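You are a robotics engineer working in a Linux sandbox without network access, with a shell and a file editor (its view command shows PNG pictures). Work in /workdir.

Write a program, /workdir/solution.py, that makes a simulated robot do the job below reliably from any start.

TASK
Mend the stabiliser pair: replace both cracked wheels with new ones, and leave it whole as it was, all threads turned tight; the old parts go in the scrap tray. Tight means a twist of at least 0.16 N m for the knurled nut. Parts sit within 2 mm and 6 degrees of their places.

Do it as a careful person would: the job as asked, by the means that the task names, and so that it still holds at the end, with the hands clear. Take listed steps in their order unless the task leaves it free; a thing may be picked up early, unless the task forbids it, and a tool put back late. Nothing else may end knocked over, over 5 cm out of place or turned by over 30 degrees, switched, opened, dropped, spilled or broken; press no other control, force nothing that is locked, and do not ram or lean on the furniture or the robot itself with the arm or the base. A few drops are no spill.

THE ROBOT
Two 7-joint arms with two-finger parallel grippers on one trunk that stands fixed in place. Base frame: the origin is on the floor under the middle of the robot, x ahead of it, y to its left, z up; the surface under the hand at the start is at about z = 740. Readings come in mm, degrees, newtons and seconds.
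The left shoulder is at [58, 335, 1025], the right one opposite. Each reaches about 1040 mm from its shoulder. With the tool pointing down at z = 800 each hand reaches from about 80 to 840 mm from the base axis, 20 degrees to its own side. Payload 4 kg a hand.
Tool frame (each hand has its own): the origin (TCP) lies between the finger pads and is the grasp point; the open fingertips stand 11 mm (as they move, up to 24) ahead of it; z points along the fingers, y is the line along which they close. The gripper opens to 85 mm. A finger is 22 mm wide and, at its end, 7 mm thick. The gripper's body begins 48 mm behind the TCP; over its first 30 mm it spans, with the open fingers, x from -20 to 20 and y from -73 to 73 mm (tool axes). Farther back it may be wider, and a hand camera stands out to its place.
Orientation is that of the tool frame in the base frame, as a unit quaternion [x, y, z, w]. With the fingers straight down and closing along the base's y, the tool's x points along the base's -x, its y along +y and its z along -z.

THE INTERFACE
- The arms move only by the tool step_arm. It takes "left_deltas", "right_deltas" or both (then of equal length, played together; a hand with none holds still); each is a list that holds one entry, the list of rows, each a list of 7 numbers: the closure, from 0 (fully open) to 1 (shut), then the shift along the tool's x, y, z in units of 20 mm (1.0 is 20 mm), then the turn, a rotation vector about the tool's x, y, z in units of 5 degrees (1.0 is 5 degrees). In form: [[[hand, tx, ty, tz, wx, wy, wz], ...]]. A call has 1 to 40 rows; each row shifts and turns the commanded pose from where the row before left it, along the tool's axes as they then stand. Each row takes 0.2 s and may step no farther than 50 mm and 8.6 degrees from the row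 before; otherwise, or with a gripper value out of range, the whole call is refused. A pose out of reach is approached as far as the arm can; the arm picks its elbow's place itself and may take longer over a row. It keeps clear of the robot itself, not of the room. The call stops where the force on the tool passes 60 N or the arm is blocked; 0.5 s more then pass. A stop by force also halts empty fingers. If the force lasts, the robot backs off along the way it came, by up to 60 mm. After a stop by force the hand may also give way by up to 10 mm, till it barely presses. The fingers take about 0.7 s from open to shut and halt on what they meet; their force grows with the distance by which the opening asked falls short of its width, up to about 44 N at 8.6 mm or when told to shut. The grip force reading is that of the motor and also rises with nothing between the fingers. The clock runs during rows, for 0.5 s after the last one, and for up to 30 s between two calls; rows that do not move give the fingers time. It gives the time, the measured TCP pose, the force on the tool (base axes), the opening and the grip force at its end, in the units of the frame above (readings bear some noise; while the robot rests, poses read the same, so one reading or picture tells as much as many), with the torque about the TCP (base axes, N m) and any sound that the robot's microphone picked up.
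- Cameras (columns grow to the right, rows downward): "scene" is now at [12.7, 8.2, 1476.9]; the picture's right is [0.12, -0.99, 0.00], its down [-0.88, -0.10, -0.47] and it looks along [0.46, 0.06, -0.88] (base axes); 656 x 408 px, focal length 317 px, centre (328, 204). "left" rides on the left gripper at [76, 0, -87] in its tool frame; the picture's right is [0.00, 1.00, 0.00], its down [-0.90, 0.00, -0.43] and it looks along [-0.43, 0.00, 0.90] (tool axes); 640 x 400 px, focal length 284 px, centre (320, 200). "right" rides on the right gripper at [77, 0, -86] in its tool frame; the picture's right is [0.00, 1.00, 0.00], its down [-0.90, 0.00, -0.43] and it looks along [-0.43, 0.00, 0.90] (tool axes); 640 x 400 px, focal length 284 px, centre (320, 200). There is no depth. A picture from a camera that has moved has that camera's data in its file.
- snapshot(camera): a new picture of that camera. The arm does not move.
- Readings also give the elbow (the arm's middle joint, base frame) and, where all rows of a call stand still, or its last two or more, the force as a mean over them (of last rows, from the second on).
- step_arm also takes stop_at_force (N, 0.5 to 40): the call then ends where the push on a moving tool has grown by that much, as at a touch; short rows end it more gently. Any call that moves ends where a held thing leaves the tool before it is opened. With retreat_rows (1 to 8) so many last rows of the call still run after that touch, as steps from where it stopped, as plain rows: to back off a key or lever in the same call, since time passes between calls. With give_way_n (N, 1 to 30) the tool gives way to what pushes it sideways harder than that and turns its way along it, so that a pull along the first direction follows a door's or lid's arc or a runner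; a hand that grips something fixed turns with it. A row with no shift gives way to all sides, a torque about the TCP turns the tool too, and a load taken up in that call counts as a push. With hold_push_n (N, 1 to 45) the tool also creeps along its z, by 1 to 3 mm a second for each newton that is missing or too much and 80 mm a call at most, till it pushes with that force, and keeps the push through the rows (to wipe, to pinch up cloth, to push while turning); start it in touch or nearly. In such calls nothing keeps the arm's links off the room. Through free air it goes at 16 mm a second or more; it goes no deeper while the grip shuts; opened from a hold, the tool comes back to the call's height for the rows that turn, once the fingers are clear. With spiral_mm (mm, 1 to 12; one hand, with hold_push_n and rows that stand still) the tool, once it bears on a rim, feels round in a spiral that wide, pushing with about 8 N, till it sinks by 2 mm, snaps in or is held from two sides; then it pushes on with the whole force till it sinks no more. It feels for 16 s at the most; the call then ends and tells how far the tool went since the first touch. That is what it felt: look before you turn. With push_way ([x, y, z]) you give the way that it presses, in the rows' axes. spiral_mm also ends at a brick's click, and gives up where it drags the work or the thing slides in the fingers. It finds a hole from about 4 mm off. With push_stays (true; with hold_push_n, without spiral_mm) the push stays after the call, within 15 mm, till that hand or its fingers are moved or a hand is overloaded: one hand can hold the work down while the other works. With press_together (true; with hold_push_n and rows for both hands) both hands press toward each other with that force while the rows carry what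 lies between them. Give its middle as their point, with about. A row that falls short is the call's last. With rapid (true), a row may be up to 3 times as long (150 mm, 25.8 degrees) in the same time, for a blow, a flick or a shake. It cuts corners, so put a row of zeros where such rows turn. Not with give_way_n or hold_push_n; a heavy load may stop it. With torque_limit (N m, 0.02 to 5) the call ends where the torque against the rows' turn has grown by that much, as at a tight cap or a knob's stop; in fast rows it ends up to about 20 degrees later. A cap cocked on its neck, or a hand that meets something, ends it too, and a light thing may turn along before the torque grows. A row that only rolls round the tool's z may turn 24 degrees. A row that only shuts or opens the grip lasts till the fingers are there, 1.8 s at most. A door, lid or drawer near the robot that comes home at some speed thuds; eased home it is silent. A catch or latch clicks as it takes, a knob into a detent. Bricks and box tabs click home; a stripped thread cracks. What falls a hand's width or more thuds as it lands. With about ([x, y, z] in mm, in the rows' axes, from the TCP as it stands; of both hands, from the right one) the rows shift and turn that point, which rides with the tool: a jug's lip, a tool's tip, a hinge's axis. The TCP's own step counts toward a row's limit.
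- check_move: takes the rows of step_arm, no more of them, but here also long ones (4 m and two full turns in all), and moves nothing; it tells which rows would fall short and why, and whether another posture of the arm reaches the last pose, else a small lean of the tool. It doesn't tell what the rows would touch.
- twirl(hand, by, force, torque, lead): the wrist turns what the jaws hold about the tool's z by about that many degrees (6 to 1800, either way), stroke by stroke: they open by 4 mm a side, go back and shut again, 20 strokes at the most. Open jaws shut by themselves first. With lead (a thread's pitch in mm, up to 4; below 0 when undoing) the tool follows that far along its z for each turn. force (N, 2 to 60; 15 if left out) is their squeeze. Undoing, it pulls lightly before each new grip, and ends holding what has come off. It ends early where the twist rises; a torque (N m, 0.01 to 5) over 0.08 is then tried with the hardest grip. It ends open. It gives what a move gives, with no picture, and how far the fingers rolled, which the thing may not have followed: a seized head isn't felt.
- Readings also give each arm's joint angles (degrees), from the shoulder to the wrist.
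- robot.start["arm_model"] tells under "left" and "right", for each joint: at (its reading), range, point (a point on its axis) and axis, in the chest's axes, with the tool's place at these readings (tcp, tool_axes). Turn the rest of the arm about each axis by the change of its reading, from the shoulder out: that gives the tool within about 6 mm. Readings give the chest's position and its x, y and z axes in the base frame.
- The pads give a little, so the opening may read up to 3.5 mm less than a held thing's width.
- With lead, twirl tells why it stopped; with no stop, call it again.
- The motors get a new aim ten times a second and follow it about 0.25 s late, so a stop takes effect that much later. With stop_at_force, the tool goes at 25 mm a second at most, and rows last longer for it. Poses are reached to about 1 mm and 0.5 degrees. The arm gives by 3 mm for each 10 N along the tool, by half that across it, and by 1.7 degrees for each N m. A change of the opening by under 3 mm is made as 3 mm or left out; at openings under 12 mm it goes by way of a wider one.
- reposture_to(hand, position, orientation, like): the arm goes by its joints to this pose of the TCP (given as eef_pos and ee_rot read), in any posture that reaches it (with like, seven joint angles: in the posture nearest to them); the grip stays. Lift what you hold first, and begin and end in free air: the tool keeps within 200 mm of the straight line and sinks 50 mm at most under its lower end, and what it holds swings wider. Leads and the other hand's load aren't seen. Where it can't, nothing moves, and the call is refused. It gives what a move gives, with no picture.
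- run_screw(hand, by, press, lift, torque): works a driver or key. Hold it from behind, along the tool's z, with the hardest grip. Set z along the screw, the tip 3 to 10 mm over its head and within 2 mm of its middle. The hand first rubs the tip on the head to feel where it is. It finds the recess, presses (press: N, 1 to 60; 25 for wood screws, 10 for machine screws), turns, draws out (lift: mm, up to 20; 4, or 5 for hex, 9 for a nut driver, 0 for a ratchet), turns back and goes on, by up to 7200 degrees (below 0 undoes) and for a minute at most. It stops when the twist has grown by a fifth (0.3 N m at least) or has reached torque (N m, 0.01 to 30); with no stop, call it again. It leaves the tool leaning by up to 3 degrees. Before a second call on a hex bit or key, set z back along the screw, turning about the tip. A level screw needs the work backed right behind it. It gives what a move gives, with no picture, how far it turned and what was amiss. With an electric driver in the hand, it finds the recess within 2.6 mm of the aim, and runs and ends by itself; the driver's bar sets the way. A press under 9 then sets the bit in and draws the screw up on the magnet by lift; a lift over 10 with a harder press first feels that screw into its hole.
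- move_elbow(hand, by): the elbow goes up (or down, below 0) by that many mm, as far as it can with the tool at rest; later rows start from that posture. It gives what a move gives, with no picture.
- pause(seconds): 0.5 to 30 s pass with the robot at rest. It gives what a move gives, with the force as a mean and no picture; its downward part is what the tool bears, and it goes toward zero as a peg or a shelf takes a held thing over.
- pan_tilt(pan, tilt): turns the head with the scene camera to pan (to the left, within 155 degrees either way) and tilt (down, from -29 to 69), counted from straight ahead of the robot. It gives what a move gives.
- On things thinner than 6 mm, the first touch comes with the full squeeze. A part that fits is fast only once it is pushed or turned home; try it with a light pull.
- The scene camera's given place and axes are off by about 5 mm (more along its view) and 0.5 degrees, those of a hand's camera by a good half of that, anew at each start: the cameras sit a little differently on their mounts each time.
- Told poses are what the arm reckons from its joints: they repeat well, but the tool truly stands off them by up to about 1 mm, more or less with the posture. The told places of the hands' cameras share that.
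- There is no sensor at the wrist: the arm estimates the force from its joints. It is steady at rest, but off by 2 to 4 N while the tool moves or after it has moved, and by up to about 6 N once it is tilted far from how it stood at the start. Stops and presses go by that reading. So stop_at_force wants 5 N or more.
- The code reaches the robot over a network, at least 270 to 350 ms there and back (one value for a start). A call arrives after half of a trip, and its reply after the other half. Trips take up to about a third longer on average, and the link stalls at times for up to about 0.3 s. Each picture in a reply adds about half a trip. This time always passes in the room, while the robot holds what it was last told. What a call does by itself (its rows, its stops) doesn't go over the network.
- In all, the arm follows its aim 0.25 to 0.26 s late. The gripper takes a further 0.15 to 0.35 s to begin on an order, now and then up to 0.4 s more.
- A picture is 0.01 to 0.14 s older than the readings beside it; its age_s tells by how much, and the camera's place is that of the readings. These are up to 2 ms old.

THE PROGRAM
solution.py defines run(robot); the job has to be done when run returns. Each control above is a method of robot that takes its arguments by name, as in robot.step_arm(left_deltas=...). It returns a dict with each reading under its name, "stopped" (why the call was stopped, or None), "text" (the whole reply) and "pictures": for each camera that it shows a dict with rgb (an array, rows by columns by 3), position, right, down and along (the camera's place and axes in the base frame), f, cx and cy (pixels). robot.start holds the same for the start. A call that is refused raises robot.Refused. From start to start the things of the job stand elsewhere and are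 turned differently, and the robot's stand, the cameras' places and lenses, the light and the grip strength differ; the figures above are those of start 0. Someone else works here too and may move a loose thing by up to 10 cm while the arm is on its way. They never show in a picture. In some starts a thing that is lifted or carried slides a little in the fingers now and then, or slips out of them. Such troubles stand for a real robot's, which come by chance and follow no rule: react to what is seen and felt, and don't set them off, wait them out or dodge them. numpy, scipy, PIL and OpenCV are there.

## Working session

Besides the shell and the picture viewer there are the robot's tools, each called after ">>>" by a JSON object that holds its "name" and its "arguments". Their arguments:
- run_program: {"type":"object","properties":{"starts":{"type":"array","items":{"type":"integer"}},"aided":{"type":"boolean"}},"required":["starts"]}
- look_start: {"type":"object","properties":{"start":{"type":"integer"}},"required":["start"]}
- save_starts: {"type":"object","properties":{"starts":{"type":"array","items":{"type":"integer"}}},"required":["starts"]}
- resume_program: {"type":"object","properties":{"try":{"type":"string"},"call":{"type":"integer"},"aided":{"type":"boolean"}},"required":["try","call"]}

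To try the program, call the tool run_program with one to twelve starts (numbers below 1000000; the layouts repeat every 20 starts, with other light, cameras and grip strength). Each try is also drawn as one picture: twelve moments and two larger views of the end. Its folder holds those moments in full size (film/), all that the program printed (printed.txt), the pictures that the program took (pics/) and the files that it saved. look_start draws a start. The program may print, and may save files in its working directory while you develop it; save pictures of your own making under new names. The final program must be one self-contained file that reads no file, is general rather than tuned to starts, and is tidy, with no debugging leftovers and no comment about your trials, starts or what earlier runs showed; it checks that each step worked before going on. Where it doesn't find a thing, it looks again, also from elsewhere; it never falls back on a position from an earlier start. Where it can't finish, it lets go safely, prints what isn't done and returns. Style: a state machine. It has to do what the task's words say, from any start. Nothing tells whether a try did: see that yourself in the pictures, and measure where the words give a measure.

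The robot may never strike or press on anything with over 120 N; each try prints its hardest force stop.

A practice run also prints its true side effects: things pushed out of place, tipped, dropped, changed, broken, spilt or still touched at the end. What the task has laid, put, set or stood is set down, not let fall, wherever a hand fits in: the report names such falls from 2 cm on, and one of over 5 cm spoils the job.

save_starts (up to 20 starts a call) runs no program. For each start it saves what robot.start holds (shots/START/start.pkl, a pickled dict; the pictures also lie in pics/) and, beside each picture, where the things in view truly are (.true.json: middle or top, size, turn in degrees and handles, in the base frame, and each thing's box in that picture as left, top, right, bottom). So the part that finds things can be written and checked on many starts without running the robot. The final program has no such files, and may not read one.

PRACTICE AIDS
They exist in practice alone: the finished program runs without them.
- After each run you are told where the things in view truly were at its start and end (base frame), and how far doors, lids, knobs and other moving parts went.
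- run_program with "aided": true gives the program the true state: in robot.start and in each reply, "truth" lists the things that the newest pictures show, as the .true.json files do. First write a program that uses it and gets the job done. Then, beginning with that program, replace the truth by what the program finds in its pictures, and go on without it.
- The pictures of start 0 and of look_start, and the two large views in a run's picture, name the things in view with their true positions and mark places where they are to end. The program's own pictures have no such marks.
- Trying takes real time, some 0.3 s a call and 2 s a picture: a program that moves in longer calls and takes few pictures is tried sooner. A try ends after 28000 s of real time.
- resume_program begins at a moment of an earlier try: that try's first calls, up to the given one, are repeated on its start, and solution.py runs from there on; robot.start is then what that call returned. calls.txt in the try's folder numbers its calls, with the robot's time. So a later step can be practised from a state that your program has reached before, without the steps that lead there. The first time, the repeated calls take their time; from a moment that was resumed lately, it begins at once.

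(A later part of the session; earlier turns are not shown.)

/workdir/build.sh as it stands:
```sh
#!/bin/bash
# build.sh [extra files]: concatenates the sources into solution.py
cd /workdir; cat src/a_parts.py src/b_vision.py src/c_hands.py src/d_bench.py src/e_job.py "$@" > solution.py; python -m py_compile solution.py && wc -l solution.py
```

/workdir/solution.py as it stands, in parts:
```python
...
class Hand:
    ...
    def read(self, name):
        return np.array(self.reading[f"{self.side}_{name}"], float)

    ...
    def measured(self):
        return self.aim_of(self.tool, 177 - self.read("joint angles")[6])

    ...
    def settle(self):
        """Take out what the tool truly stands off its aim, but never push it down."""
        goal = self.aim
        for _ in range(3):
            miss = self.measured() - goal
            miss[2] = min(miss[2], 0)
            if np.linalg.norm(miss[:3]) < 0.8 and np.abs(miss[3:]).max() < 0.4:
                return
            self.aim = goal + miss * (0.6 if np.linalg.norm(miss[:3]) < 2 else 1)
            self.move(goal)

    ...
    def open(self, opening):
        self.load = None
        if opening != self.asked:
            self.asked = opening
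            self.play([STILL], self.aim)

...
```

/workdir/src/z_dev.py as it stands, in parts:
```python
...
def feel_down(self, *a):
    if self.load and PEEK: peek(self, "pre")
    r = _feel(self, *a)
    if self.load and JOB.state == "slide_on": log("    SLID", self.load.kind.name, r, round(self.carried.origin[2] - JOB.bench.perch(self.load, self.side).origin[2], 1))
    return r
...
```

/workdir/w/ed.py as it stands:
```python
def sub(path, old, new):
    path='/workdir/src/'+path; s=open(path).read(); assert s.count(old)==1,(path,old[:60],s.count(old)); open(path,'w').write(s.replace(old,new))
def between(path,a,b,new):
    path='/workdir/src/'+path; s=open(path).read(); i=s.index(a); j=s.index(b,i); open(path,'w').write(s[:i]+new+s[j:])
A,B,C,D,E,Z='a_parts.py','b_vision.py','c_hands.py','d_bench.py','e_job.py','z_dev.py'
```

```bash
cd /workdir && sed -n 362,540p runs/018_start12/log.txt | grep -v "snapshot" | cut -c1-200 | grep -v "w-120" | head -120
```

```text
    rest new wheel spot [628.1, 342.7, 762.1] q 1.0 at [622.3, 344.0, 759.0] tilt 1 TRUE off [0.7, 1.0, 1.0] tilt 0
    FOUND new wheel  at [622.2, 343.9, 759.7] tilt 0 TRUE off [0.8, 1.1, 0.3] tilt 0
== CHOOSE fit the new wheel of the right axle t 749.3
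== GRIP fit the new wheel of the right axle t 749.3
 306 t757 l n26 c0.00 d[24.3, 8.4, 78.6] w207  p [621.5, 343.7, 891.8] F [-0.6, -0.5, 0.2] T 0.06 o 84.9 q [-9, 43, -15, 74, 12, 65, 80]  
 307 t758 l n2 c0.00 d[0.0, 0.0, 45.0] w0  p [622.2, 343.5, 847.3] F [-1.5, -1.5, -1.3] T 0.13 o 84.9 q [-9, 46, -14, 77, 12, 59, 79]  
 308 t760 l n1 c0.39 d[0.0, 0.0, 0.0] w0  p [621.9, 343.7, 847.4] F [-1.5, -1.4, -1.4] T 0.14 o 51.6 q [-9, 46, -14, 77, 12, 59, 79]  
    SEEN grip new wheel True q 1.0 shift [0.2, 0.1] at [622.4, 344.0, 759.7] tilt 0 TRUE off [0.6, 1.0, 0.3] tilt 0
 310 t761 l n1 c0.39 d[-0.1, -0.2, 15.0] w0  p [622.2, 343.7, 833.0] F [0.8, -1.4, -2.6] T 0.0 o 51.6 q [-8, 47, -13, 78, 12, 57, 79]  
 311 t765 l n15 c0.39 d[0.0, 0.0, 45.0] w0 {'stop_at_force': 7.0} p [621.7, 343.9, 787.4] F [0.9, -2.2, -0.4] T 0.08 o 51.6 q [-8, 51, -12, 79, 13, 52, 78]  
 312 t767 l n1 c1.00 d[0.0, 0.0, 0.0] w0  p [622.1, 343.9, 787.7] F [-0.9, -1.5, -1.1] T 0.05 o 35.7 q [-8, 50, -12, 80, 13, 51, 78]  
== LIFT fit the new wheel of the right axle t 767.0
 313 t768 l n2 c1.00 d[0.0, 0.0, -15.0] w0  p [622.0, 343.8, 802.1] F [-0.4, -0.2, -2.6] T -0.08 o 35.7 q [-8, 49, -13, 79, 12, 53, 78]  
== SLIDE_ON fit the new wheel of the right axle t 768.3
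 314 t770 l n3 c1.00 d[0.0, 0.0, -113.0] w0  p [622.3, 343.6, 915.1] F [-1.5, 1.3, -1.4] T 0.17 o 0.0 q [-9, 41, -14, 72, 11, 68, 80] the held thing left the tool; th 
PRINT Slide_on: the new wheel slipped out of the fingers.
== RECOVER fit the new wheel of the right axle t 769.8
 315 t772 l n1 c0.39 d[0.0, 0.0, 0.0] w0  p [622.4, 343.6, 915.3] F [-1.2, 1.7, -1.2] T 0.15 o 52.5 q [-9, 41, -14, 72, 11, 68, 80]  
== CHOOSE fit the new wheel of the right axle t 771.6
== SEARCH fit the new wheel of the right axle t 771.6
 316 t773 l n4 c0.39 d[6.5, 46.8, -55.2] w32  p [573.2, 344.0, 970.3] F [-0.6, -1.0, -1.4] T -0.13 o 52.5 q [-16, 33, -24, 78, 14, 71, 109]  
 317 t775 l n1 c0.00 d[0.0, 0.0, 0.0] w0  p [574.4, 343.6, 970.4] F [-1.1, -1.0, -2.8] T -0.07 o 85.2 q [-16, 33, -24, 78, 14, 71, 109]  
    rest new wheel spot [607.2, 344.6, 770.1] q 1.0 at [608.8, 342.2, 759.0] tilt 1 TRUE off [1.2, 0.8, 1.0] tilt 0
    FOUND new wheel  at [608.7, 342.1, 759.7] tilt 0 TRUE off [1.3, 0.9, 0.3] tilt 0
== CHOOSE fit the new wheel of the right axle t 783.6
== GRIP fit the new wheel of the right axle t 783.6
 323 t791 l n24 c0.00 d[17.3, 10.9, 78.6] w192  p [608.9, 342.2, 890.5] F [0.4, -1.4, 0.5] T 0.05 o 85.2 q [-10, 41, -16, 77, 12, 63, 63]  
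 324 t792 l n2 c0.00 d[0.0, 0.0, 45.0] w0  p [608.4, 342.4, 846.0] F [0.3, -1.8, -0.1] T 0.06 o 85.2 q [-10, 44, -15, 80, 12, 57, 62]  
 325 t794 l n1 c0.39 d[0.0, 0.0, 0.0] w0  p [608.2, 342.4, 846.1] F [0.0, -2.1, -0.4] T 0.09 o 52.5 q [-10, 44, -15, 80, 12, 57, 62]  
    SEEN grip new wheel True q 1.0 shift [0.4, 0.1] at [609.1, 342.2, 759.7] tilt 0 TRUE off [0.9, 0.8, 0.3] tilt 0
 327 t795 l n1 c0.39 d[0.1, -0.4, 15.0] w0  p [609.2, 342.4, 831.4] F [0.4, -1.5, -1.2] T 0.06 o 52.5 q [-10, 46, -15, 81, 13, 55, 62]  
 328 t799 l n15 c0.39 d[0.0, 0.0, 45.0] w0 {'stop_at_force': 7.0} p [609.4, 342.6, 786.2] F [0.8, -2.2, -1.2] T 0.05 o 52.5 q [-9, 50, -14, 83, 14, 50, 61]  
 329 t801 l n1 c1.00 d[0.0, 0.0, 0.0] w0  p [609.2, 342.6, 786.1] F [-0.2, -2.3, -2.1] T 0.07 o 35.7 q [-9, 50, -14, 83, 14, 49, 61]  
== LIFT fit the new wheel of the right axle t 801.2
 330 t802 l n2 c1.00 d[0.0, 0.0, -15.0] w0  p [609.3, 342.9, 800.9] F [-0.6, -1.1, -1.9] T -0.11 o 35.7 q [-9, 48, -14, 82, 13, 51, 62]  
== SLIDE_ON fit the new wheel of the right axle t 802.5
 331 t804 l n3 c1.00 d[0.0, 0.0, -113.0] w0  p [608.3, 342.2, 914.4] F [-0.7, -1.9, -1.9] T 0.01 o 35.7 q [-10, 40, -16, 76, 11, 66, 63]  
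 332 t805 l n2 c1.00 d[-25.2, 70.4, 0.0] w0  p [533.9, 341.5, 914.3] F [-0.9, -1.0, 1.1] T 0.04 o 22.8 q [-13, 31, -17, 92, 10, 58, 63] the held thing left the tool; th ['heard: thud']
PRINT Slide_on: the new wheel slipped out of the fingers.
== RECOVER fit the new wheel of the right axle t 805.4
 333 t807 l n1 c0.39 d[0.0, 0.0, 0.0] w0  p [533.7, 341.6, 914.2] F [-0.6, -0.8, -0.2] T 0.08 o 52.5 q [-13, 31, -17, 92, 10, 58, 63]  
== CHOOSE fit the new wheel of the right axle t 807.3
== SEARCH fit the new wheel of the right axle t 807.3
 334 t809 l n6 c0.39 d[0.4, -0.7, -56.0] w48  p [533.8, 342.0, 970.4] F [-0.5, -0.2, -2.4] T -0.07 o 52.5 q [-21, 30, -30, 86, 16, 69, 107]  
 335 t811 l n1 c0.00 d[0.0, 0.0, 0.0] w0  p [534.5, 340.9, 970.4] F [0.6, 0.4, -1.2] T -0.02 o 85.2 q [-21, 30, -30, 86, 16, 69, 107]  
    rest new wheel spot [535.3, 334.1, 762.1] q 1.0 at [524.5, 336.0, 758.7] tilt 0 TRUE off [0.5, 1.0, 1.3] tilt 0
    FOUND new wheel  at [524.5, 336.0, 759.7] tilt 0 TRUE off [0.5, 1.0, 0.3] tilt 0
== CHOOSE fit the new wheel of the right axle t 819.7
== GRIP fit the new wheel of the right axle t 819.7
 341 t827 l n24 c0.00 d[-6.7, -0.4, 78.6] w189  p [524.4, 336.7, 891.0] F [-0.7, -1.5, 0.0] T 0.09 o 85.2 q [-14, 32, -20, 96, 13, 54, 57]  
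 342 t828 l n2 c0.00 d[0.0, 0.0, 45.0] w0  p [524.2, 336.5, 846.2] F [-0.3, -2.1, -1.6] T 0.09 o 85.2 q [-13, 36, -19, 99, 15, 48, 56]  
 343 t830 l n1 c0.39 d[0.0, 0.0, 0.0] w0  p [524.1, 336.5, 846.1] F [-0.4, -2.1, -1.9] T 0.1 o 52.5 q [-13, 36, -19, 99, 15, 48, 56]  
    SEEN grip new wheel True q 1.0 shift [0.2, 0.4] at [524.6, 336.4, 759.7] tilt 0 TRUE off [0.4, 0.6, 0.3] tilt 0
 345 t831 l n1 c0.39 d[-0.3, -0.3, 15.0] w0  p [524.8, 336.5, 830.7] F [-2.2, -2.2, -1.6] T 0.09 o 52.5 q [-13, 38, -18, 100, 16, 45, 55]  
 346 t835 l n15 c0.39 d[0.0, 0.0, 45.0] w0 {'stop_at_force': 7.0} p [524.5, 336.6, 786.2] F [-0.4, -0.3, 0.7] T 0.02 o 52.5 q [-11, 42, -16, 102, 18, 39, 54]  
 347 t838 l n1 c1.00 d[0.0, 0.0, 0.0] w0  p [524.6, 336.6, 786.3] F [-0.3, -2.0, 0.8] T 0.0 o 35.7 q [-11, 42, -16, 102, 18, 39, 54]  
== LIFT fit the new wheel of the right axle t 837.6
 348 t839 l n2 c1.00 d[0.0, 0.0, -15.0] w0  p [524.2, 336.4, 800.9] F [0.0, -0.3, -3.0] T -0.16 o 35.7 q [-12, 40, -17, 101, 17, 41, 54]  
== SLIDE_ON fit the new wheel of the right axle t 838.9
 349 t840 l n3 c1.00 d[0.0, 0.0, -113.0] w0  p [524.1, 337.0, 914.5] F [0.7, -2.1, 1.0] T -0.12 o 21.9 q [-15, 30, -21, 94, 12, 58, 58] the held thing left the tool; th 
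PRINT Slide_on: the new wheel slipped out of the fingers.
== RECOVER fit the new wheel of the right axle t 840.5
 350 t842 l n1 c0.39 d[0.0, 0.0, 0.0] w0  p [524.2, 337.0, 914.5] F [0.6, -1.5, 1.7] T -0.12 o 51.9 q [-15, 30, -21, 94, 12, 58, 58]  
== CHOOSE fit the new wheel of the right axle t 842.3
== SEARCH fit the new wheel of the right axle t 842.3
 351 t844 l n7 c0.39 d[0.2, -0.4, -55.8] w51  p [524.6, 336.7, 971.1] F [-0.7, -2.3, -1.6] T -0.17 o 51.9 q [-23, 29, -35, 88, 18, 68, 105]  
 352 t846 l n1 c0.00 d[0.0, 0.0, 0.0] w0  p [524.6, 336.7, 971.0] F [-0.8, -2.3, -1.6] T -0.17 o 84.9 q [-23, 29, -35, 88, 18, 68, 105]  
    rest new wheel spot [525.3, 337.7, 778.1] q 1.0 at [521.3, 333.7, 759.0] tilt 0 TRUE off [0.7, 0.3, 1.0] tilt 0
    FOUND new wheel  at [521.3, 333.7, 759.7] tilt 0 TRUE off [0.7, 0.3, 0.3] tilt 0
== CHOOSE fit the new wheel of the right axle t 854.9
== GRIP fit the new wheel of the right axle t 854.9
 358 t862 l n24 c0.00 d[-2.4, 0.7, 78.6] w194  p [520.9, 333.3, 890.7] F [-1.0, -1.4, -0.5] T 0.23 o 84.9 q [-18, 33, -26, 96, 17, 55, 58]  
 359 t864 l n2 c0.00 d[0.0, 0.0, 45.0] w0  p [521.6, 333.5, 846.4] F [-0.3, -1.9, -1.2] T 0.2 o 84.9 q [-16, 37, -24, 99, 19, 48, 56]  
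 360 t865 l n1 c0.39 d[0.0, 0.0, 0.0] w0  p [521.3, 333.4, 846.5] F [-0.6, -1.4, -1.1] T 0.19 o 51.9 q [-16, 36, -24, 99, 19, 48, 56]  
    SEEN grip new wheel True q 1.0 shift [0.4, 0.3] at [521.8, 334.0, 759.7] tilt 0 TRUE off [0.2, -0.0, 0.3] tilt 0
 362 t867 l n1 c0.39 d[-0.2, -0.5, 15.0] w0  p [521.4, 333.5, 831.7] F [-0.9, -0.7, -0.1] T 0.18 o 51.9 q [-16, 38, -23, 100, 20, 46, 56]  
 363 t871 l n15 c0.39 d[0.0, 0.0, 45.0] w0 {'stop_at_force': 7.0} p [521.4, 333.6, 786.4] F [0.3, 0.0, -1.0] T 0.21 o 51.9 q [-14, 42, -21, 102, 22, 40, 54]  
 364 t873 l n1 c1.00 d[0.0, 0.0, 0.0] w0  p [521.6, 333.7, 786.7] F [0.7, -1.3, -1.4] T 0.19 o 35.7 q [-14, 42, -21, 102, 22, 40, 54]  
== LIFT fit the new wheel of the right axle t 872.6
 365 t874 l n2 c1.00 d[0.0, 0.0, -15.0] w0  p [522.6, 334.2, 803.3] F [-1.2, -2.0, 3.3] T 0.08 o 32.1 q [-15, 41, -22, 101, 21, 42, 55]  
== SLIDE_ON fit the new wheel of the right axle t 874.0
 366 t875 l n3 c1.00 d[0.0, 0.0, -113.0] w0  p [521.4, 334.5, 804.6] F [-0.5, -1.7, -0.6] T 0.03 o 0.0 q [-15, 41, -22, 101, 21, 42, 55] the held thing left the tool; th 
PRINT Slide_on: the new wheel slipped out of the fingers.
== RECOVER fit the new wheel of the right axle t 874.8
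 367 t877 l n1 c0.39 d[0.0, 0.0, 0.0] w0  p [521.5, 334.6, 804.6] F [-0.5, -1.7, -0.7] T 0.01 o 51.9 q [-15, 41, -22, 101, 21, 42, 55]  
== CHOOSE fit the new wheel of the right axle t 876.7
== SEARCH fit the new wheel of the right axle t 876.7
 368 t878 l n3 c0.39 d[-0.3, 0.2, -87.1] w0  p [520.5, 334.4, 891.9] F [0.8, -1.5, -0.3] T -0.11 o 51.9 q [-17, 33, -25, 96, 16, 55, 58]  
 369 t880 l n6 c0.39 d[-0.4, 0.3, -78.6] w47  p [521.0, 335.2, 970.4] F [-0.6, -2.6, -1.5] T -0.13 o 51.9 q [-26, 30, -40, 88, 20, 69, 102]  
 370 t882 l n1 c0.00 d[0.0, 0.0, 0.0] w0  p [520.9, 335.0, 970.0] F [-0.8, -2.4, -0.6] T -0.15 o 85.2 q [-26, 30, -40, 88, 20, 69, 102]  
    rest new wheel spot [538.2, 335.8, 762.1] q 1.0 at [529.6, 338.1, 758.8] tilt 0 TRUE off [0.4, 0.9, 1.2] tilt 0
    FOUND new wheel  at [529.6, 338.1, 759.7] tilt 0 TRUE off [0.4, 0.9, 0.3] tilt 0
== CHOOSE fit the new wheel of the right axle t 890.5
== GRIP fit the new wheel of the right axle t 890.5
 376 t898 l n24 c0.00 d[5.3, 0.8, 78.6] w191  p [529.3, 337.7, 890.5] F [-1.1, -1.7, -0.1] T 0.12 o 85.2 q [-20, 35, -30, 95, 20, 56, 54]  
 377 t899 l n2 c0.00 d[0.0, 0.0, 45.0] w0  p [529.3, 337.5, 846.4] F [-1.1, -1.8, -0.1] T -0.07 o 85.2 q [-19, 38, -28, 98, 22, 50, 52]  
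 378 t901 l n1 c0.39 d[0.0, 0.0, 0.0] w0  p [529.1, 337.6, 846.3] F [-1.1, -1.5, -0.6] T -0.07 o 51.9 q [-19, 38, -28, 98, 22, 50, 52]  
    SEEN grip new wheel True q 1.0 shift [0.3, -0.1] at [529.9, 338.0, 759.7] tilt 0 TRUE off [0.1, 1.0, 0.3] tilt 0
 380 t902 l n1 c0.39 d[0.2, -0.3, 15.0] w0  p [529.9, 338.0, 830.4] F [-0.9, -1.6, -0.1] T 0.11 o 51.9 q [-18, 40, -27, 98, 23, 48, 51]  
 381 t906 l n15 c0.39 d[0.0, 0.0, 45.0] w0 {'stop_at_force': 7.0} p [529.8, 337.8, 785.8] F [0.2, -1.5, -0.9] T 0.02 o 51.9 q [-16, 44, -24, 100, 26, 41, 49]  
 382 t907 l n1 c0.39 d[-0.1, -0.1, -0.5] w-0  p [529.9, 337.9, 786.2] F [-0.4, -1.2, -0.9] T -0.01 o 51.9 q [-17, 44, -25, 100, 26, 41, 50]  
 383 t909 l n1 c1.00 d[0.0, 0.0, 0.0] w0  p [529.8, 338.1, 787.2] F [-1.3, -0.9, -1.1] T -0.08 o 35.1 q [-17, 44, -25, 100, 25, 42, 50]  
== LIFT fit the new wheel of the right axle t 908.8
 384 t910 l n2 c1.00 d[0.0, 0.0, -15.0] w0  p [530.5, 338.0, 801.8] F [-0.4, -0.8, -3.4] T -0.02 o 35.1 q [-18, 42, -26, 100, 25, 44, 50]  
== SLIDE_ON fit the new wheel of the right axle t 910.1
 385 t912 l n3 c1.00 d[0.0, 0.0, -113.0] w0  p [529.8, 338.2, 914.6] F [-0.6, -2.1, -1.0] T -0.03 o 35.1 q [-21, 33, -30, 92, 18, 60, 56]  
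 386 t914 l n13 c1.00 d[463.1, 54.4, 1.2] w50  p [496.8, 154.9, 915.0] F [0.5, -0.1, -2.6] T -0.02 o 0.0 q [0, 34, -35, 92, 22, 61, 50] the held thing left the tool; th ['heard: thud']
PRINT Slide_on: the new wheel slipped out of the fingers.
== RECOVER fit the new wheel of the right axle t 913.6
 387 t915 l n1 c0.39 d[0.0, 0.0, 0.0] w0  p [496.7, 154.5, 915.1] F [0.6, -0.5, -1.4] T -0.05 o 51.9 q [-1, 34, -35, 92, 21, 61, 50]  
== CHOOSE fit the new wheel of the right axle t 915.2
== SEARCH fit the new wheel of the right axle t 915.2
 388 t918 l n7 c0.39 d[-0.1, 0.3, -55.3] w52  p [497.2, 154.7, 970.3] F [-0.7, -0.8, -0.7] T -0.04 o 51.9 q [-8, 34, -50, 86, 27, 72, 97]  
 389 t919 l n1 c0.00 d[0.0, 0.0, 0.0] w0  p [497.2, 154.7, 970.2] F [-0.9, -0.9, -0.8] T -0.05 o 85.2 q [-8, 34, -50, 86, 27, 72, 97]  
    rest new wheel spot [505.6, 220.1, 762.1] q 1.0 at [507.8, 218.9, 758.8] tilt 1 TRUE off [0.2, 0.1, 1.2] tilt 0
    FOUND new wheel  at [507.8, 218.6, 759.7] tilt 0 TRUE off [0.2, 0.4, 0.3] tilt 0
== CHOOSE fit the new wheel of the right axle t 927.8
== GRIP fit the new wheel of the right axle t 927.8
 395 t935 l n23 c0.00 d[14.0, -37.8, 78.6] w184  p [508.0, 218.3, 892.4] F [0.0, -2.9, 0.5] T 0.15 o 85.2 q [-9, 35, -35, 96, 24, 56, 51]  
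 396 t936 l n2 c0.00 d[0.0, 0.0, 45.0] w0  p [508.4, 218.1, 847.4] F [0.4, -2.3, -1.3] T 0.03 o 85.2 q [-7, 38, -33, 99, 26, 50, 48]  
```

```bash
cd /workdir && for r in 010 011 012 013 014 015 018; do for d in runs/${r}_start*; do [ -f $d/log.txt ] && n=$(grep -c "slipped out" $d/log.txt) && [ $n -gt 0 ] && echo "$d: $(grep -B400 'slipped out' $d/log.txt | awk '/^==/{s=$0} /slipped out/{print s}' | sed 's/== //; s/the //g; s/ of / /; s/ axle t/ t/' | tr '\n' ';')"; done; done 2>/dev/null | cut -c1-400
```

```text
runs/011_start4: PARK take off knurled nut left t 656.2;
runs/011_start5: LIFT take off axle collar left t 557.4;
runs/011_start7: LIFT scrap cracked wheel right t 330.3;
runs/012_start12: LIFT take off knurled nut right t 262.6;
runs/013_start10: PARK take off end cap right t 103.7;
runs/013_start12: PARK take off end cap right t 107.9;PARK take off knurled nut right t 292.4;PARK take off axle collar right t 354.9;
runs/013_start15: PARK take off end cap right t 110.3;PARK take off knurled nut right t 306.5;PARK take off axle collar right t 371.6;PARK take off knurled nut left t 642.0;PARK take off axle collar left t 710.6;SCRAP scrap cracked wheel left t 792.0;SLIDE_ON fit new wheel right t 883.7;SLIDE_ON fit axle collar right t 998.4;SLIDE_ON fit knurled nut right t 1242.7;
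runs/013_start16: PARK take off axle collar right t 289.0;PARK take off axle collar right t 324.5;
runs/013_start17: LIFT take off knurled nut right t 270.7;PARK take off axle collar right t 343.5;PARK take off knurled nut left t 674.0;PARK take off axle collar left t 740.7;
runs/013_start18: PARK take off end cap right t 105.5;PARK take off knurled nut right t 293.9;PARK take off axle collar right t 357.0;PARK take off axle collar right t 382.6;PARK take off end cap left t 522.9;
runs/013_start19: PARK take off axle collar right t 299.3;
runs/013_start9: PARK take off knurled nut right t 271.7;SCRAP scrap cracked wheel right t 374.8;PARK take off end cap left t 451.1;PARK take off end cap left t 488.0;PARK take off end cap left t 560.6;PARK take off end cap left t 635.3;PARK take off end cap left t 707.8;PARK take off end cap left t 782.4;PARK take off end cap left t 858.3;PARK take off end cap left t 934.0;PARK take off knurled n
runs/015_start30: SLIDE_ON fit new wheel right t 787.6;
runs/018_start12: SLIDE_ON fit new wheel right t 768.3;SLIDE_ON fit new wheel right t 802.5;SLIDE_ON fit new wheel right t 838.9;SLIDE_ON fit new wheel right t 874.0;SLIDE_ON fit new wheel right t 910.1;
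runs/018_start17: SLIDE_ON fit axle collar left t 883.4;
```

```bash
cd /workdir && sed -n 500,570p runs/018_start12/log.txt | grep -v "snapshot" | cut -c1-200 | tail -48; ls runs/018_start12 | head -20; cat runs/018_start12/printed.txt | head; grep -n "^ *3[1-8][0-9]" runs/018_start12/calls.txt | head -5
```

```text
 396 t936 l n2 c0.00 d[0.0, 0.0, 45.0] w0  p [508.4, 218.1, 847.4] F [0.4, -2.3, -1.3] T 0.03 o 85.2 q [-7, 38, -33, 99, 26, 50, 48]  
 397 t938 l n1 c0.39 d[0.0, 0.0, 0.0] w0  p [508.0, 218.2, 847.1] F [-0.2, -1.9, -1.1] T 0.03 o 51.9 q [-7, 38, -32, 99, 26, 50, 48]  
    SEEN grip new wheel True q 1.0 shift [0.1, 0.3] at [507.9, 218.9, 759.7] tilt 0 TRUE off [0.1, 0.1, 0.3] tilt 0
 399 t939 l n1 c0.39 d[-0.3, -0.1, 15.0] w0  p [507.8, 218.3, 831.3] F [0.1, -3.0, 0.4] T 0.1 o 51.9 q [-6, 40, -32, 100, 27, 48, 47]  
 400 t943 l n15 c0.39 d[0.0, 0.0, 45.0] w0 {'stop_at_force': 7.0} p [507.8, 218.5, 786.8] F [-1.3, -0.7, -2.0] T 0.09 o 51.9 q [-5, 44, -30, 102, 32, 42, 43]  
 401 t945 l n1 c1.00 d[0.0, 0.0, 0.0] w0  p [507.9, 218.6, 787.1] F [-1.5, -1.0, -1.9] T 0.06 o 35.1 q [-5, 44, -30, 102, 32, 42, 43]  
== LIFT fit the new wheel of the right axle t 944.6
 402 t946 l n2 c1.00 d[0.0, 0.0, -15.0] w0  p [508.3, 218.8, 802.0] F [-1.1, -1.7, -2.8] T 0.0 o 35.1 q [-6, 43, -31, 101, 31, 44, 44]  
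== SLIDE_ON fit the new wheel of the right axle t 946.0
 403 t948 l n3 c1.00 d[0.0, 0.0, -113.0] w0  p [508.1, 218.0, 915.9] F [-2.9, -2.1, -2.8] T 0.03 o 35.1 q [-10, 33, -37, 94, 23, 60, 51]  
 404 t951 l n10 c1.00 d[355.0, -6.0, -0.6] w35  p [443.9, -136.8, 914.4] F [-0.7, 0.2, -3.9] T -0.02 o 35.1 q [34, 52, -39, 60, 31, 78, 52]  
 405 t952 l n1 c1.00 d[0.0, 0.0, 6.6] w0  p [443.9, -136.6, 908.3] F [-0.3, -1.8, -2.6] T 0.12 o 35.1 q [34, 52, -39, 60, 31, 77, 52]  
    HELD pre new wheel off(tool) [-0.2, 0.2, 2.9] tilt 1 believed 0 z 878.0
 407 t960 l n31 c1.00 d[0.4, 0.0, 91.2] w0 {'stop_at_force': 7.0} p [444.2, -135.8, 826.5] F [-0.4, -1.5, -0.8] T 0.22 o 35.1 q [34, 57, -38, 66, 35, 67, 49] the force on the tool changed by 
    SLID new wheel True 3.4
 408 t961 l n1 c0.34 d[0.0, 0.0, 0.0] w0  p [444.2, -135.8, 826.4] F [-0.4, -1.4, -1.0] T 0.2 o 55.5 q [34, 57, -38, 66, 35, 67, 49]  
 409 t962 l n4 c0.34 d[-0.2, 0.0, -60.0] w0  p [444.5, -135.9, 887.4] F [-0.4, -0.6, 0.1] T -0.03 o 55.5 q [34, 53, -39, 62, 32, 74, 51]  
    SEEN slide_on new wheel True q 1.0 shift [-0.2, 0.4] at [444.1, -135.4, 795.7] tilt 0 TRUE off [0.9, 0.4, 0.3] tilt 0
== CHOOSE fit the new wheel of the left axle t 962.5
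== SEARCH fit the new wheel of the left axle t 962.5
 411 t964 l n1 c0.34 d[-0.0, 0.0, -5.2] w0  p [444.5, -135.7, 892.1] F [-0.3, -0.6, -1.1] T -0.04 o 55.5 q [34, 53, -40, 62, 32, 75, 51]  
 412 t967 l n10 c0.34 d[-182.6, 302.2, -78.2] w24  p [337.2, 203.8, 970.1] F [-1.1, -2.3, -0.7] T -0.08 o 55.5 q [-32, 14, -67, 115, 15, 60, 103]  
 413 t969 l n1 c0.00 d[0.0, 0.0, 0.0] w0  p [337.4, 203.5, 970.1] F [-1.2, -2.2, -0.7] T -0.1 o 85.2 q [-32, 14, -67, 115, 15, 60, 102]  
 415 t973 l n15 c0.00 d[0.0, 0.0, 0.0] w-120  p [336.9, 203.4, 970.1] F [-1.8, -2.3, -1.3] T -0.08 o 85.2 q [-13, 8, -41, 116, 6, 59, -7]  
 417 t977 l n15 c0.00 d[0.0, 0.0, 0.0] w-120  p [336.9, 203.1, 970.4] F [-0.5, -1.5, 0.2] T -0.02 o 85.2 q [1, 6, -26, 116, 3, 59, -124]  
    rest new wheel spot [329.9, 204.0, 762.1] q 1.0 at [332.1, 202.7, 758.7] tilt 0 TRUE off [0.9, 0.3, 1.3] tilt 0
    FOUND new wheel  at [332.1, 202.7, 759.7] tilt 0 TRUE off [0.9, 0.3, 0.3] tilt 0
== CHOOSE fit the new wheel of the left axle t 977.3
== GRIP fit the new wheel of the left axle t 977.3
 419 t984 l n24 c0.00 d[-2.9, 0.1, 78.6] w194  p [332.7, 202.7, 891.5] F [-1.4, -2.5, -1.0] T 0.06 o 85.2 q [-24, 25, -64, 124, 31, 48, 39]  
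 420 t986 l n2 c0.00 d[0.0, 0.0, 45.0] w0  p [332.2, 202.5, 845.5] F [0.1, -1.3, -0.2] T 0.2 o 85.2 q [-16, 30, -55, 128, 39, 40, 32]  
 421 t987 l n1 c0.39 d[0.0, 0.0, 0.0] w0  p [332.2, 202.6, 845.8] F [-0.1, -1.8, -0.4] T 0.19 o 52.5 q [-16, 30, -55, 128, 39, 40, 32]  
    SEEN grip new wheel True q 1.0 shift [0.3, 0.0] at [332.4, 202.7, 759.7] tilt 0 TRUE off [0.6, 0.3, 0.3] tilt 0
 423 t989 l n1 c0.39 d[-0.1, -0.3, 15.0] w0  p [331.9, 203.0, 831.2] F [-0.1, -1.0, 0.3] T 0.23 o 52.5 q [-14, 31, -52, 129, 42, 38, 29]  
 424 t993 l n15 c0.39 d[0.0, 0.0, 45.0] w0 {'stop_at_force': 7.0} p [333.2, 203.0, 785.7] F [-2.3, -1.5, -0.9] T 0.19 o 52.5 q [-6, 37, -42, 132, 53, 30, 19]  
 425 t994 l n1 c0.39 d[0.2, 0.4, -0.6] w0  p [332.6, 202.8, 786.7] F [-1.3, -1.6, -1.6] T 0.11 o 52.5 q [-6, 36, -42, 132, 53, 30, 19]  
 426 t995 l n1 c1.00 d[0.0, 0.0, 0.0] w0  p [332.7, 202.5, 786.6] F [-2.1, -0.9, 2.2] T 0.05 o 36.0 q [-6, 37, -42, 132, 53, 30, 19]  
== LIFT fit the new wheel of the left axle t 995.3
 427 t996 l n2 c1.00 d[0.0, 0.0, -15.0] w0  p [331.8, 202.9, 801.9] F [-0.1, 0.1, -2.4] T -0.1 o 36.0 q [-9, 35, -46, 131, 49, 33, 23]  
== SLIDE_ON fit the new wheel of the left axle t 996.5
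 428 t998 l n3 c1.00 d[0.0, 0.0, -113.0] w0  p [332.3, 202.8, 914.8] F [-1.1, -1.7, -4.0] T -0.03 o 36.0 q [-28, 22, -67, 122, 26, 52, 44]  
 429 t1000 l n6 c1.00 d[141.3, -144.7, 0.1] w9  p [444.0, 32.9, 914.0] F [-2.1, -1.1, -3.2] T -0.11 o 36.0 q [6, 43, -55, 89, 37, 68, 39]  
 430 t1001 l n1 c1.00 d[-0.0, 0.0, 7.1] w0  p [443.9, 33.5, 906.8] F [-0.6, -2.8, -3.2] T -0.04 o 36.0 q [6, 43, -54, 90, 37, 67, 39]  
 431 t1002 l n1 c1.00 d[-0.4, -0.2, -0.5] w-0  p [444.0, 33.8, 907.9] F [0.1, -3.0, -2.9] T -0.07 o 36.0 q [6, 43, -54, 90, 37, 67, 39]  
    HELD pre new wheel off(tool) [0.1, 0.0, -0.0] tilt 0 believed 0 z 881.0
 433 t1010 l n31 c1.00 d[-0.1, 0.0, 91.3] w0 {'stop_at_force': 7.0} p [444.4, 34.0, 822.4] F [-1.7, -0.8, -0.9] T 0.11 o 36.0 q [9, 50, -50, 95, 44, 57, 34] the force on the tool changed by 
    SLID new wheel True -0.2
 434 t1012 l n1 c0.34 d[0.0, 0.0, 0.0] w0  p [444.5, 34.0, 822.4] F [-1.6, -1.0, -0.9] T 0.11 o 56.1 q [9, 50, -50, 95, 44, 57, 34]  
calls.txt
film
film.png
log.txt
pics
printed.txt
solution.py
views.pkl
end t 1860.4 calls 855 left 0
310:310 761.2 s step_arm
311:311 765.1 s step_arm
312:312 767.0 s step_arm
313:313 768.3 s step_arm
314:314 769.8 s step_arm
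```

```bash
cd /workdir && grep -h -A4 "^== LIFT fit the new wheel" runs/018_start*/log.txt runs/015_start*/log.txt | grep "n2 c1.00 d\[0.0, 0.0, -15" | cut -c1-120
```

```text
 313 t768 l n2 c1.00 d[0.0, 0.0, -15.0] w0  p [622.0, 343.8, 802.1] F [-0.4, -0.2, -2.6] T -0.08 o 35.7 q [-8, 49, -13, 
 330 t802 l n2 c1.00 d[0.0, 0.0, -15.0] w0  p [609.3, 342.9, 800.9] F [-0.6, -1.1, -1.9] T -0.11 o 35.7 q [-9, 48, -14, 
 348 t839 l n2 c1.00 d[0.0, 0.0, -15.0] w0  p [524.2, 336.4, 800.9] F [0.0, -0.3, -3.0] T -0.16 o 35.7 q [-12, 40, -17, 
 365 t874 l n2 c1.00 d[0.0, 0.0, -15.0] w0  p [522.6, 334.2, 803.3] F [-1.2, -2.0, 3.3] T 0.08 o 32.1 q [-15, 41, -22, 1
 384 t910 l n2 c1.00 d[0.0, 0.0, -15.0] w0  p [530.5, 338.0, 801.8] F [-0.4, -0.8, -3.4] T -0.02 o 35.1 q [-18, 42, -26,
 402 t946 l n2 c1.00 d[0.0, 0.0, -15.0] w0  p [508.3, 218.8, 802.0] F [-1.1, -1.7, -2.8] T 0.0 o 35.1 q [-6, 43, -31, 10
 427 t996 l n2 c1.00 d[0.0, 0.0, -15.0] w0  p [331.8, 202.9, 801.9] F [-0.1, 0.1, -2.4] T -0.1 o 36.0 q [-9, 35, -46, 13
 311 t762 l n2 c1.00 d[0.0, 0.0, -15.0] w0  p [484.8, 430.2, 801.4] F [-1.1, -1.9, -1.4] T -0.21 o 35.9 q [-8, 36, 8, 10
 316 t761 l n2 c1.00 d[0.0, 0.0, -15.0] w0  p [516.1, 497.0, 802.3] F [0.4, -0.9, 0.4] T -0.12 o 35.8 q [-20, 41, 1, 97,
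 342 t814 l n2 c1.00 d[0.0, 0.0, -15.0] w0  p [515.7, 308.5, 801.8] F [0.5, -0.6, -0.5] T 0.03 o 35.2 q [-6, 39, -13, 10
 309 t786 l n2 c1.00 d[0.0, 0.0, -15.0] w0  p [570.8, 475.7, 802.4] F [-0.9, -2.3, -1.0] T 0.0 o 36.1 q [-11, 45, 8, 87,
 338 t844 l n2 c1.00 d[0.0, 0.0, -15.0] w0  p [377.6, 400.0, 801.7] F [-0.7, -2.1, -1.5] T -0.03 o 35.6 q [-14, 28, -2, 
 309 t752 l n2 c1.00 d[0.0, 0.0, -15.0] w0  p [461.1, 353.5, 802.8] F [-0.8, 1.1, -1.2] T -0.02 o 36.0 q [-9, 34, -8, 11
 336 t809 r n2 c1.00 d[0.0, 0.0, -15.0] w0  p [283.2, 321.8, 802.8] F [3.7, -0.1, -2.2] T 0.04 o 36.0 q [64, 68, -25, 38
 317 t761 l n2 c1.00 d[0.0, 0.0, -15.0] w0  p [592.4, 263.3, 803.3] F [-0.3, 0.0, -2.2] T 0.06 o 35.6 q [1, 46, -10, 85,
 343 t814 l n2 c1.00 d[0.0, 0.0, -15.0] w0  p [361.4, 234.2, 803.1] F [-0.5, -0.9, -2.1] T -0.02 o 35.6 q [1, 29, -22, 1
 312 t739 l n2 c1.00 d[0.0, 0.0, -15.0] w0  p [434.3, 492.0, 805.5] F [-0.9, -1.2, -2.8] T -0.07 o 35.6 q [-20, 34, 5, 1
 340 t798 r n2 c1.00 d[0.0, 0.0, -15.0] w0  p [297.1, 305.3, 802.1] F [-0.1, -1.8, -1.5] T -0.07 o 35.6 q [63, 66, -21, 
 308 t750 l n2 c1.00 d[0.0, 0.0, -15.0] w0  p [608.0, 269.2, 804.7] F [-2.2, -1.0, -0.5] T -0.12 o 36.0 q [-2, 48, -15, 
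 335 t804 l n2 c1.00 d[0.0, 0.0, -15.0] w0  p [371.2, 269.7, 801.9] F [-1.9, 1.4, -2.4] T -0.14 o 36.0 q [-8, 30, -25, 1
 311 t788 l n2 c1.00 d[0.0, 0.0, -15.0] w0  p [563.6, 299.9, 801.5] F [-1.2, 0.2, -2.2] T -0.33 o 36.0 q [-6, 44, -15, 9
 328 t823 l n2 c1.00 d[0.0, 0.0, -15.0] w0  p [539.8, 284.2, 802.0] F [-0.6, 0.1, -3.2] T -0.23 o 36.0 q [-6, 42, -18, 9
 353 t877 l n2 c1.00 d[0.0, 0.0, -15.0] w0  p [374.3, 375.7, 802.2] F [-0.2, -0.2, -3.1] T -0.16 o 35.6 q [-26, 29, -23,
 311 t766 l n2 c1.00 d[0.0, 0.0, -15.0] w0  p [478.2, 306.0, 802.3] F [-0.3, -0.5, -1.8] T 0.05 o 36.1 q [-5, 36, -11, 1
 340 t827 r n2 c1.00 d[0.0, 0.0, -15.0] w0  p [279.4, 216.1, 802.1] F [0.5, -1.0, -1.1] T 0.0 o 36.1 q [63, 52, -11, 73,
 311 t753 l n2 c1.00 d[0.0, 0.0, -15.0] w0  p [516.9, 496.3, 801.2] F [-1.5, -1.9, -1.3] T 0.08 o 36.0 q [-27, 42, -11, 
 337 t809 l n2 c1.00 d[0.0, 0.0, -15.0] w0  p [515.5, 307.7, 801.3] F [-0.8, -1.1, -1.5] T 0.11 o 35.7 q [-14, 41, -25, 
 313 t758 l n2 c1.00 d[0.0, 0.0, -15.0] w0  p [502.5, 397.2, 802.1] F [0.9, 0.1, -1.8] T 0.0 o 35.6 q [-10, 37, -2, 105,
 356 t845 l n2 c1.00 d[0.0, 0.0, -15.0] w0  p [612.2, 307.3, 801.6] F [0.2, 0.4, -2.0] T 0.11 o 35.6 q [-9, 49, -20, 81,
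```

```bash
cd /workdir && python - <<'EOF'
exec(open('w/ed.py').read())
sub(C,'''        """Take out what the tool truly stands off its aim, but never push it down."""
        goal = self.aim
        for _ in range(3):
            miss = self.measured() - goal
            miss[2] = min(miss[2], 0)
''','''        """Take out what the tool truly stands off its aim, without pushing it onto what it bears on."""
        goal = self.aim
        for _ in range(3):
            miss = self.measured() - goal
            if self.read("wrist_force")[2] > 4:
                miss[2] = min(miss[2], 0)
''')
EOF
./build.sh src/z_dev.py; awk 'length>110' solution.py | head -20; python -m pyflakes solution.py 2>/dev/null | head
```

```text
1544 solution.py
                     and gap(middle, other.pose.origin) < other.kind.radius + 4 for other in self.others(part))
            return sorted(places[:120:4], key=lambda place: self.way_down(place)[1] + gap(place, places[0]) / 5)
    def __init__(s, robot): s.r = robot; s.start = robot.start; s.Refused = robot.Refused; s.n = 0; s.t = 0; s.truth = []
            extra = [x[:200] for x in rep["text"].split("\n") if not x.startswith(("left_", "right_", "chest", "head", "time_s", "truth", "stopped in", "stops so", "picture", "left joints", "right joints"))]
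                log(f" {s.n} t{s.t:.0f} {d[0]} n{len(rows)} c{rows[0,0]:.2f} d{r1(rows[:,1:4].sum(0)*20)} w{rows[:,6].sum()*5:.0f}", opts or "", "p", rep[d + "_eef_pos"], "F", rep[d + "_wrist_force"], "T", rep[d + "_torque"][2], "o", rep[d + "_grip_width"], "q", [round(x) for x in rep[d + "_joint angles"]], (rep["stopped"] or "").split("): ")[-1][:32], extra or "")
    with open("views.pkl", "ab") as f: pickle.dump((spy.n, self.side, self.fix, self.tool.origin, self.tool.axes, self.opening, spy.truth), f)
    return f"at {r1(mid)} tilt {pose.tilt:.0f}" + (f" TRUE off {r1(t['centre'] - mid)} tilt {t['tilt']}" if t else "")
    log("    SEEN", JOB.state, kind.name, bool(r), "q", round(q, 2), "shift", r1((p.origin - pose.origin)[:2]), versus(kind, p)); return r
    r = _fit_mount(*a); log("    mount", len(a[0]), np.round(r[0], 2), np.round(r[1], 2).tolist(), round(r[2], 2)); return r
        if name == "search": log("    FOUND", self.part.kind.name, "mounted" if self.part.mounted else "", versus(self.part.kind, self.part.pose))
    hand.look(); c = hand.carried; mid = c.place(UP * hand.load.kind.height / 2); t = truth_of(hand.load.kind, mid)
    if t: log("    HELD", tag, hand.load.kind.name, "off(tool)", r1((t["centre"] - mid) @ hand.tool.axes), "tilt", t["tilt"], "believed", round(c.tilt), "z", t["centre"][2])
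    if self.load and JOB.state == "slide_on": log("    SLID", self.load.kind.name, r, round(self.carried.origin[2] - JOB.bench.perch(self.load, self.side).origin[2], 1))
    r = _tt(self); log("    TWIST", round(r, 2), "nut z", round(self.part.pose.origin[2] - self.bench.table, 1)); return r
```

```bash
cd /workdir && sed -i 's/if self.load and PEEK: peek/if self.load and PEEK and JOB.robot.truth: peek/' src/z_dev.py && ./build.sh src/z_dev.py && cat w/stat.py
```

```text
1544 solution.py
import sys,re,glob,collections,numpy as np
S=collections.defaultdict(list); H=collections.defaultdict(list); T=[]; heard=collections.Counter()
for f in sorted(sum((glob.glob(f'/workdir/runs/{a}*/log.txt') for a in sys.argv[1:]),[])):
    for l in open(f):
        m=re.match(r'\s+SEEN (\w+) (.*?) (True|False) q ([\d.]+) shift (\[.*?\]).*?(?:TRUE off (\[.*?\]) tilt (\d+))?$',l.strip('\n'))
        if m:
            off=eval(m[6]) if m[6] else [0,0,0]
            S[m[1],m[2]].append((m[3]=='True',float(m[4]),np.hypot(*eval(m[5])),np.hypot(*off[:2])))
        m=re.match(r'\s+HELD \w+ (.*?) off\(tool\) (\[.*?\]) tilt (\d+)',l)
        if m: H[m[1]].append(eval(m[2])+[int(m[3])])
        m=re.match(r'\s+TWIST ([-\d.]+) nut z ([\d.]+)',l)
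        if m: T.append((float(m[1]),float(m[2])))
        for h in re.findall(r"heard: ([^']*)",l): heard[h]+=1
for k,v in sorted(S.items()):
    v=np.array(v); g=v[v[:,0]>0]; b=v[v[:,0]==0]
    print(k,len(g),*(('q',np.sort(g[:,1])[:3],'med',np.median(g[:,1]),'shift',g[:,2].max().round(1),'err',g[:,3].max().round(1)) if len(g) else ()),'| no:',b[:,1][:8])
for k,v in H.items(): print('held',k,len(v),np.abs(v).max(0))
print('twist',sorted(T)); print(dict(heard))
```

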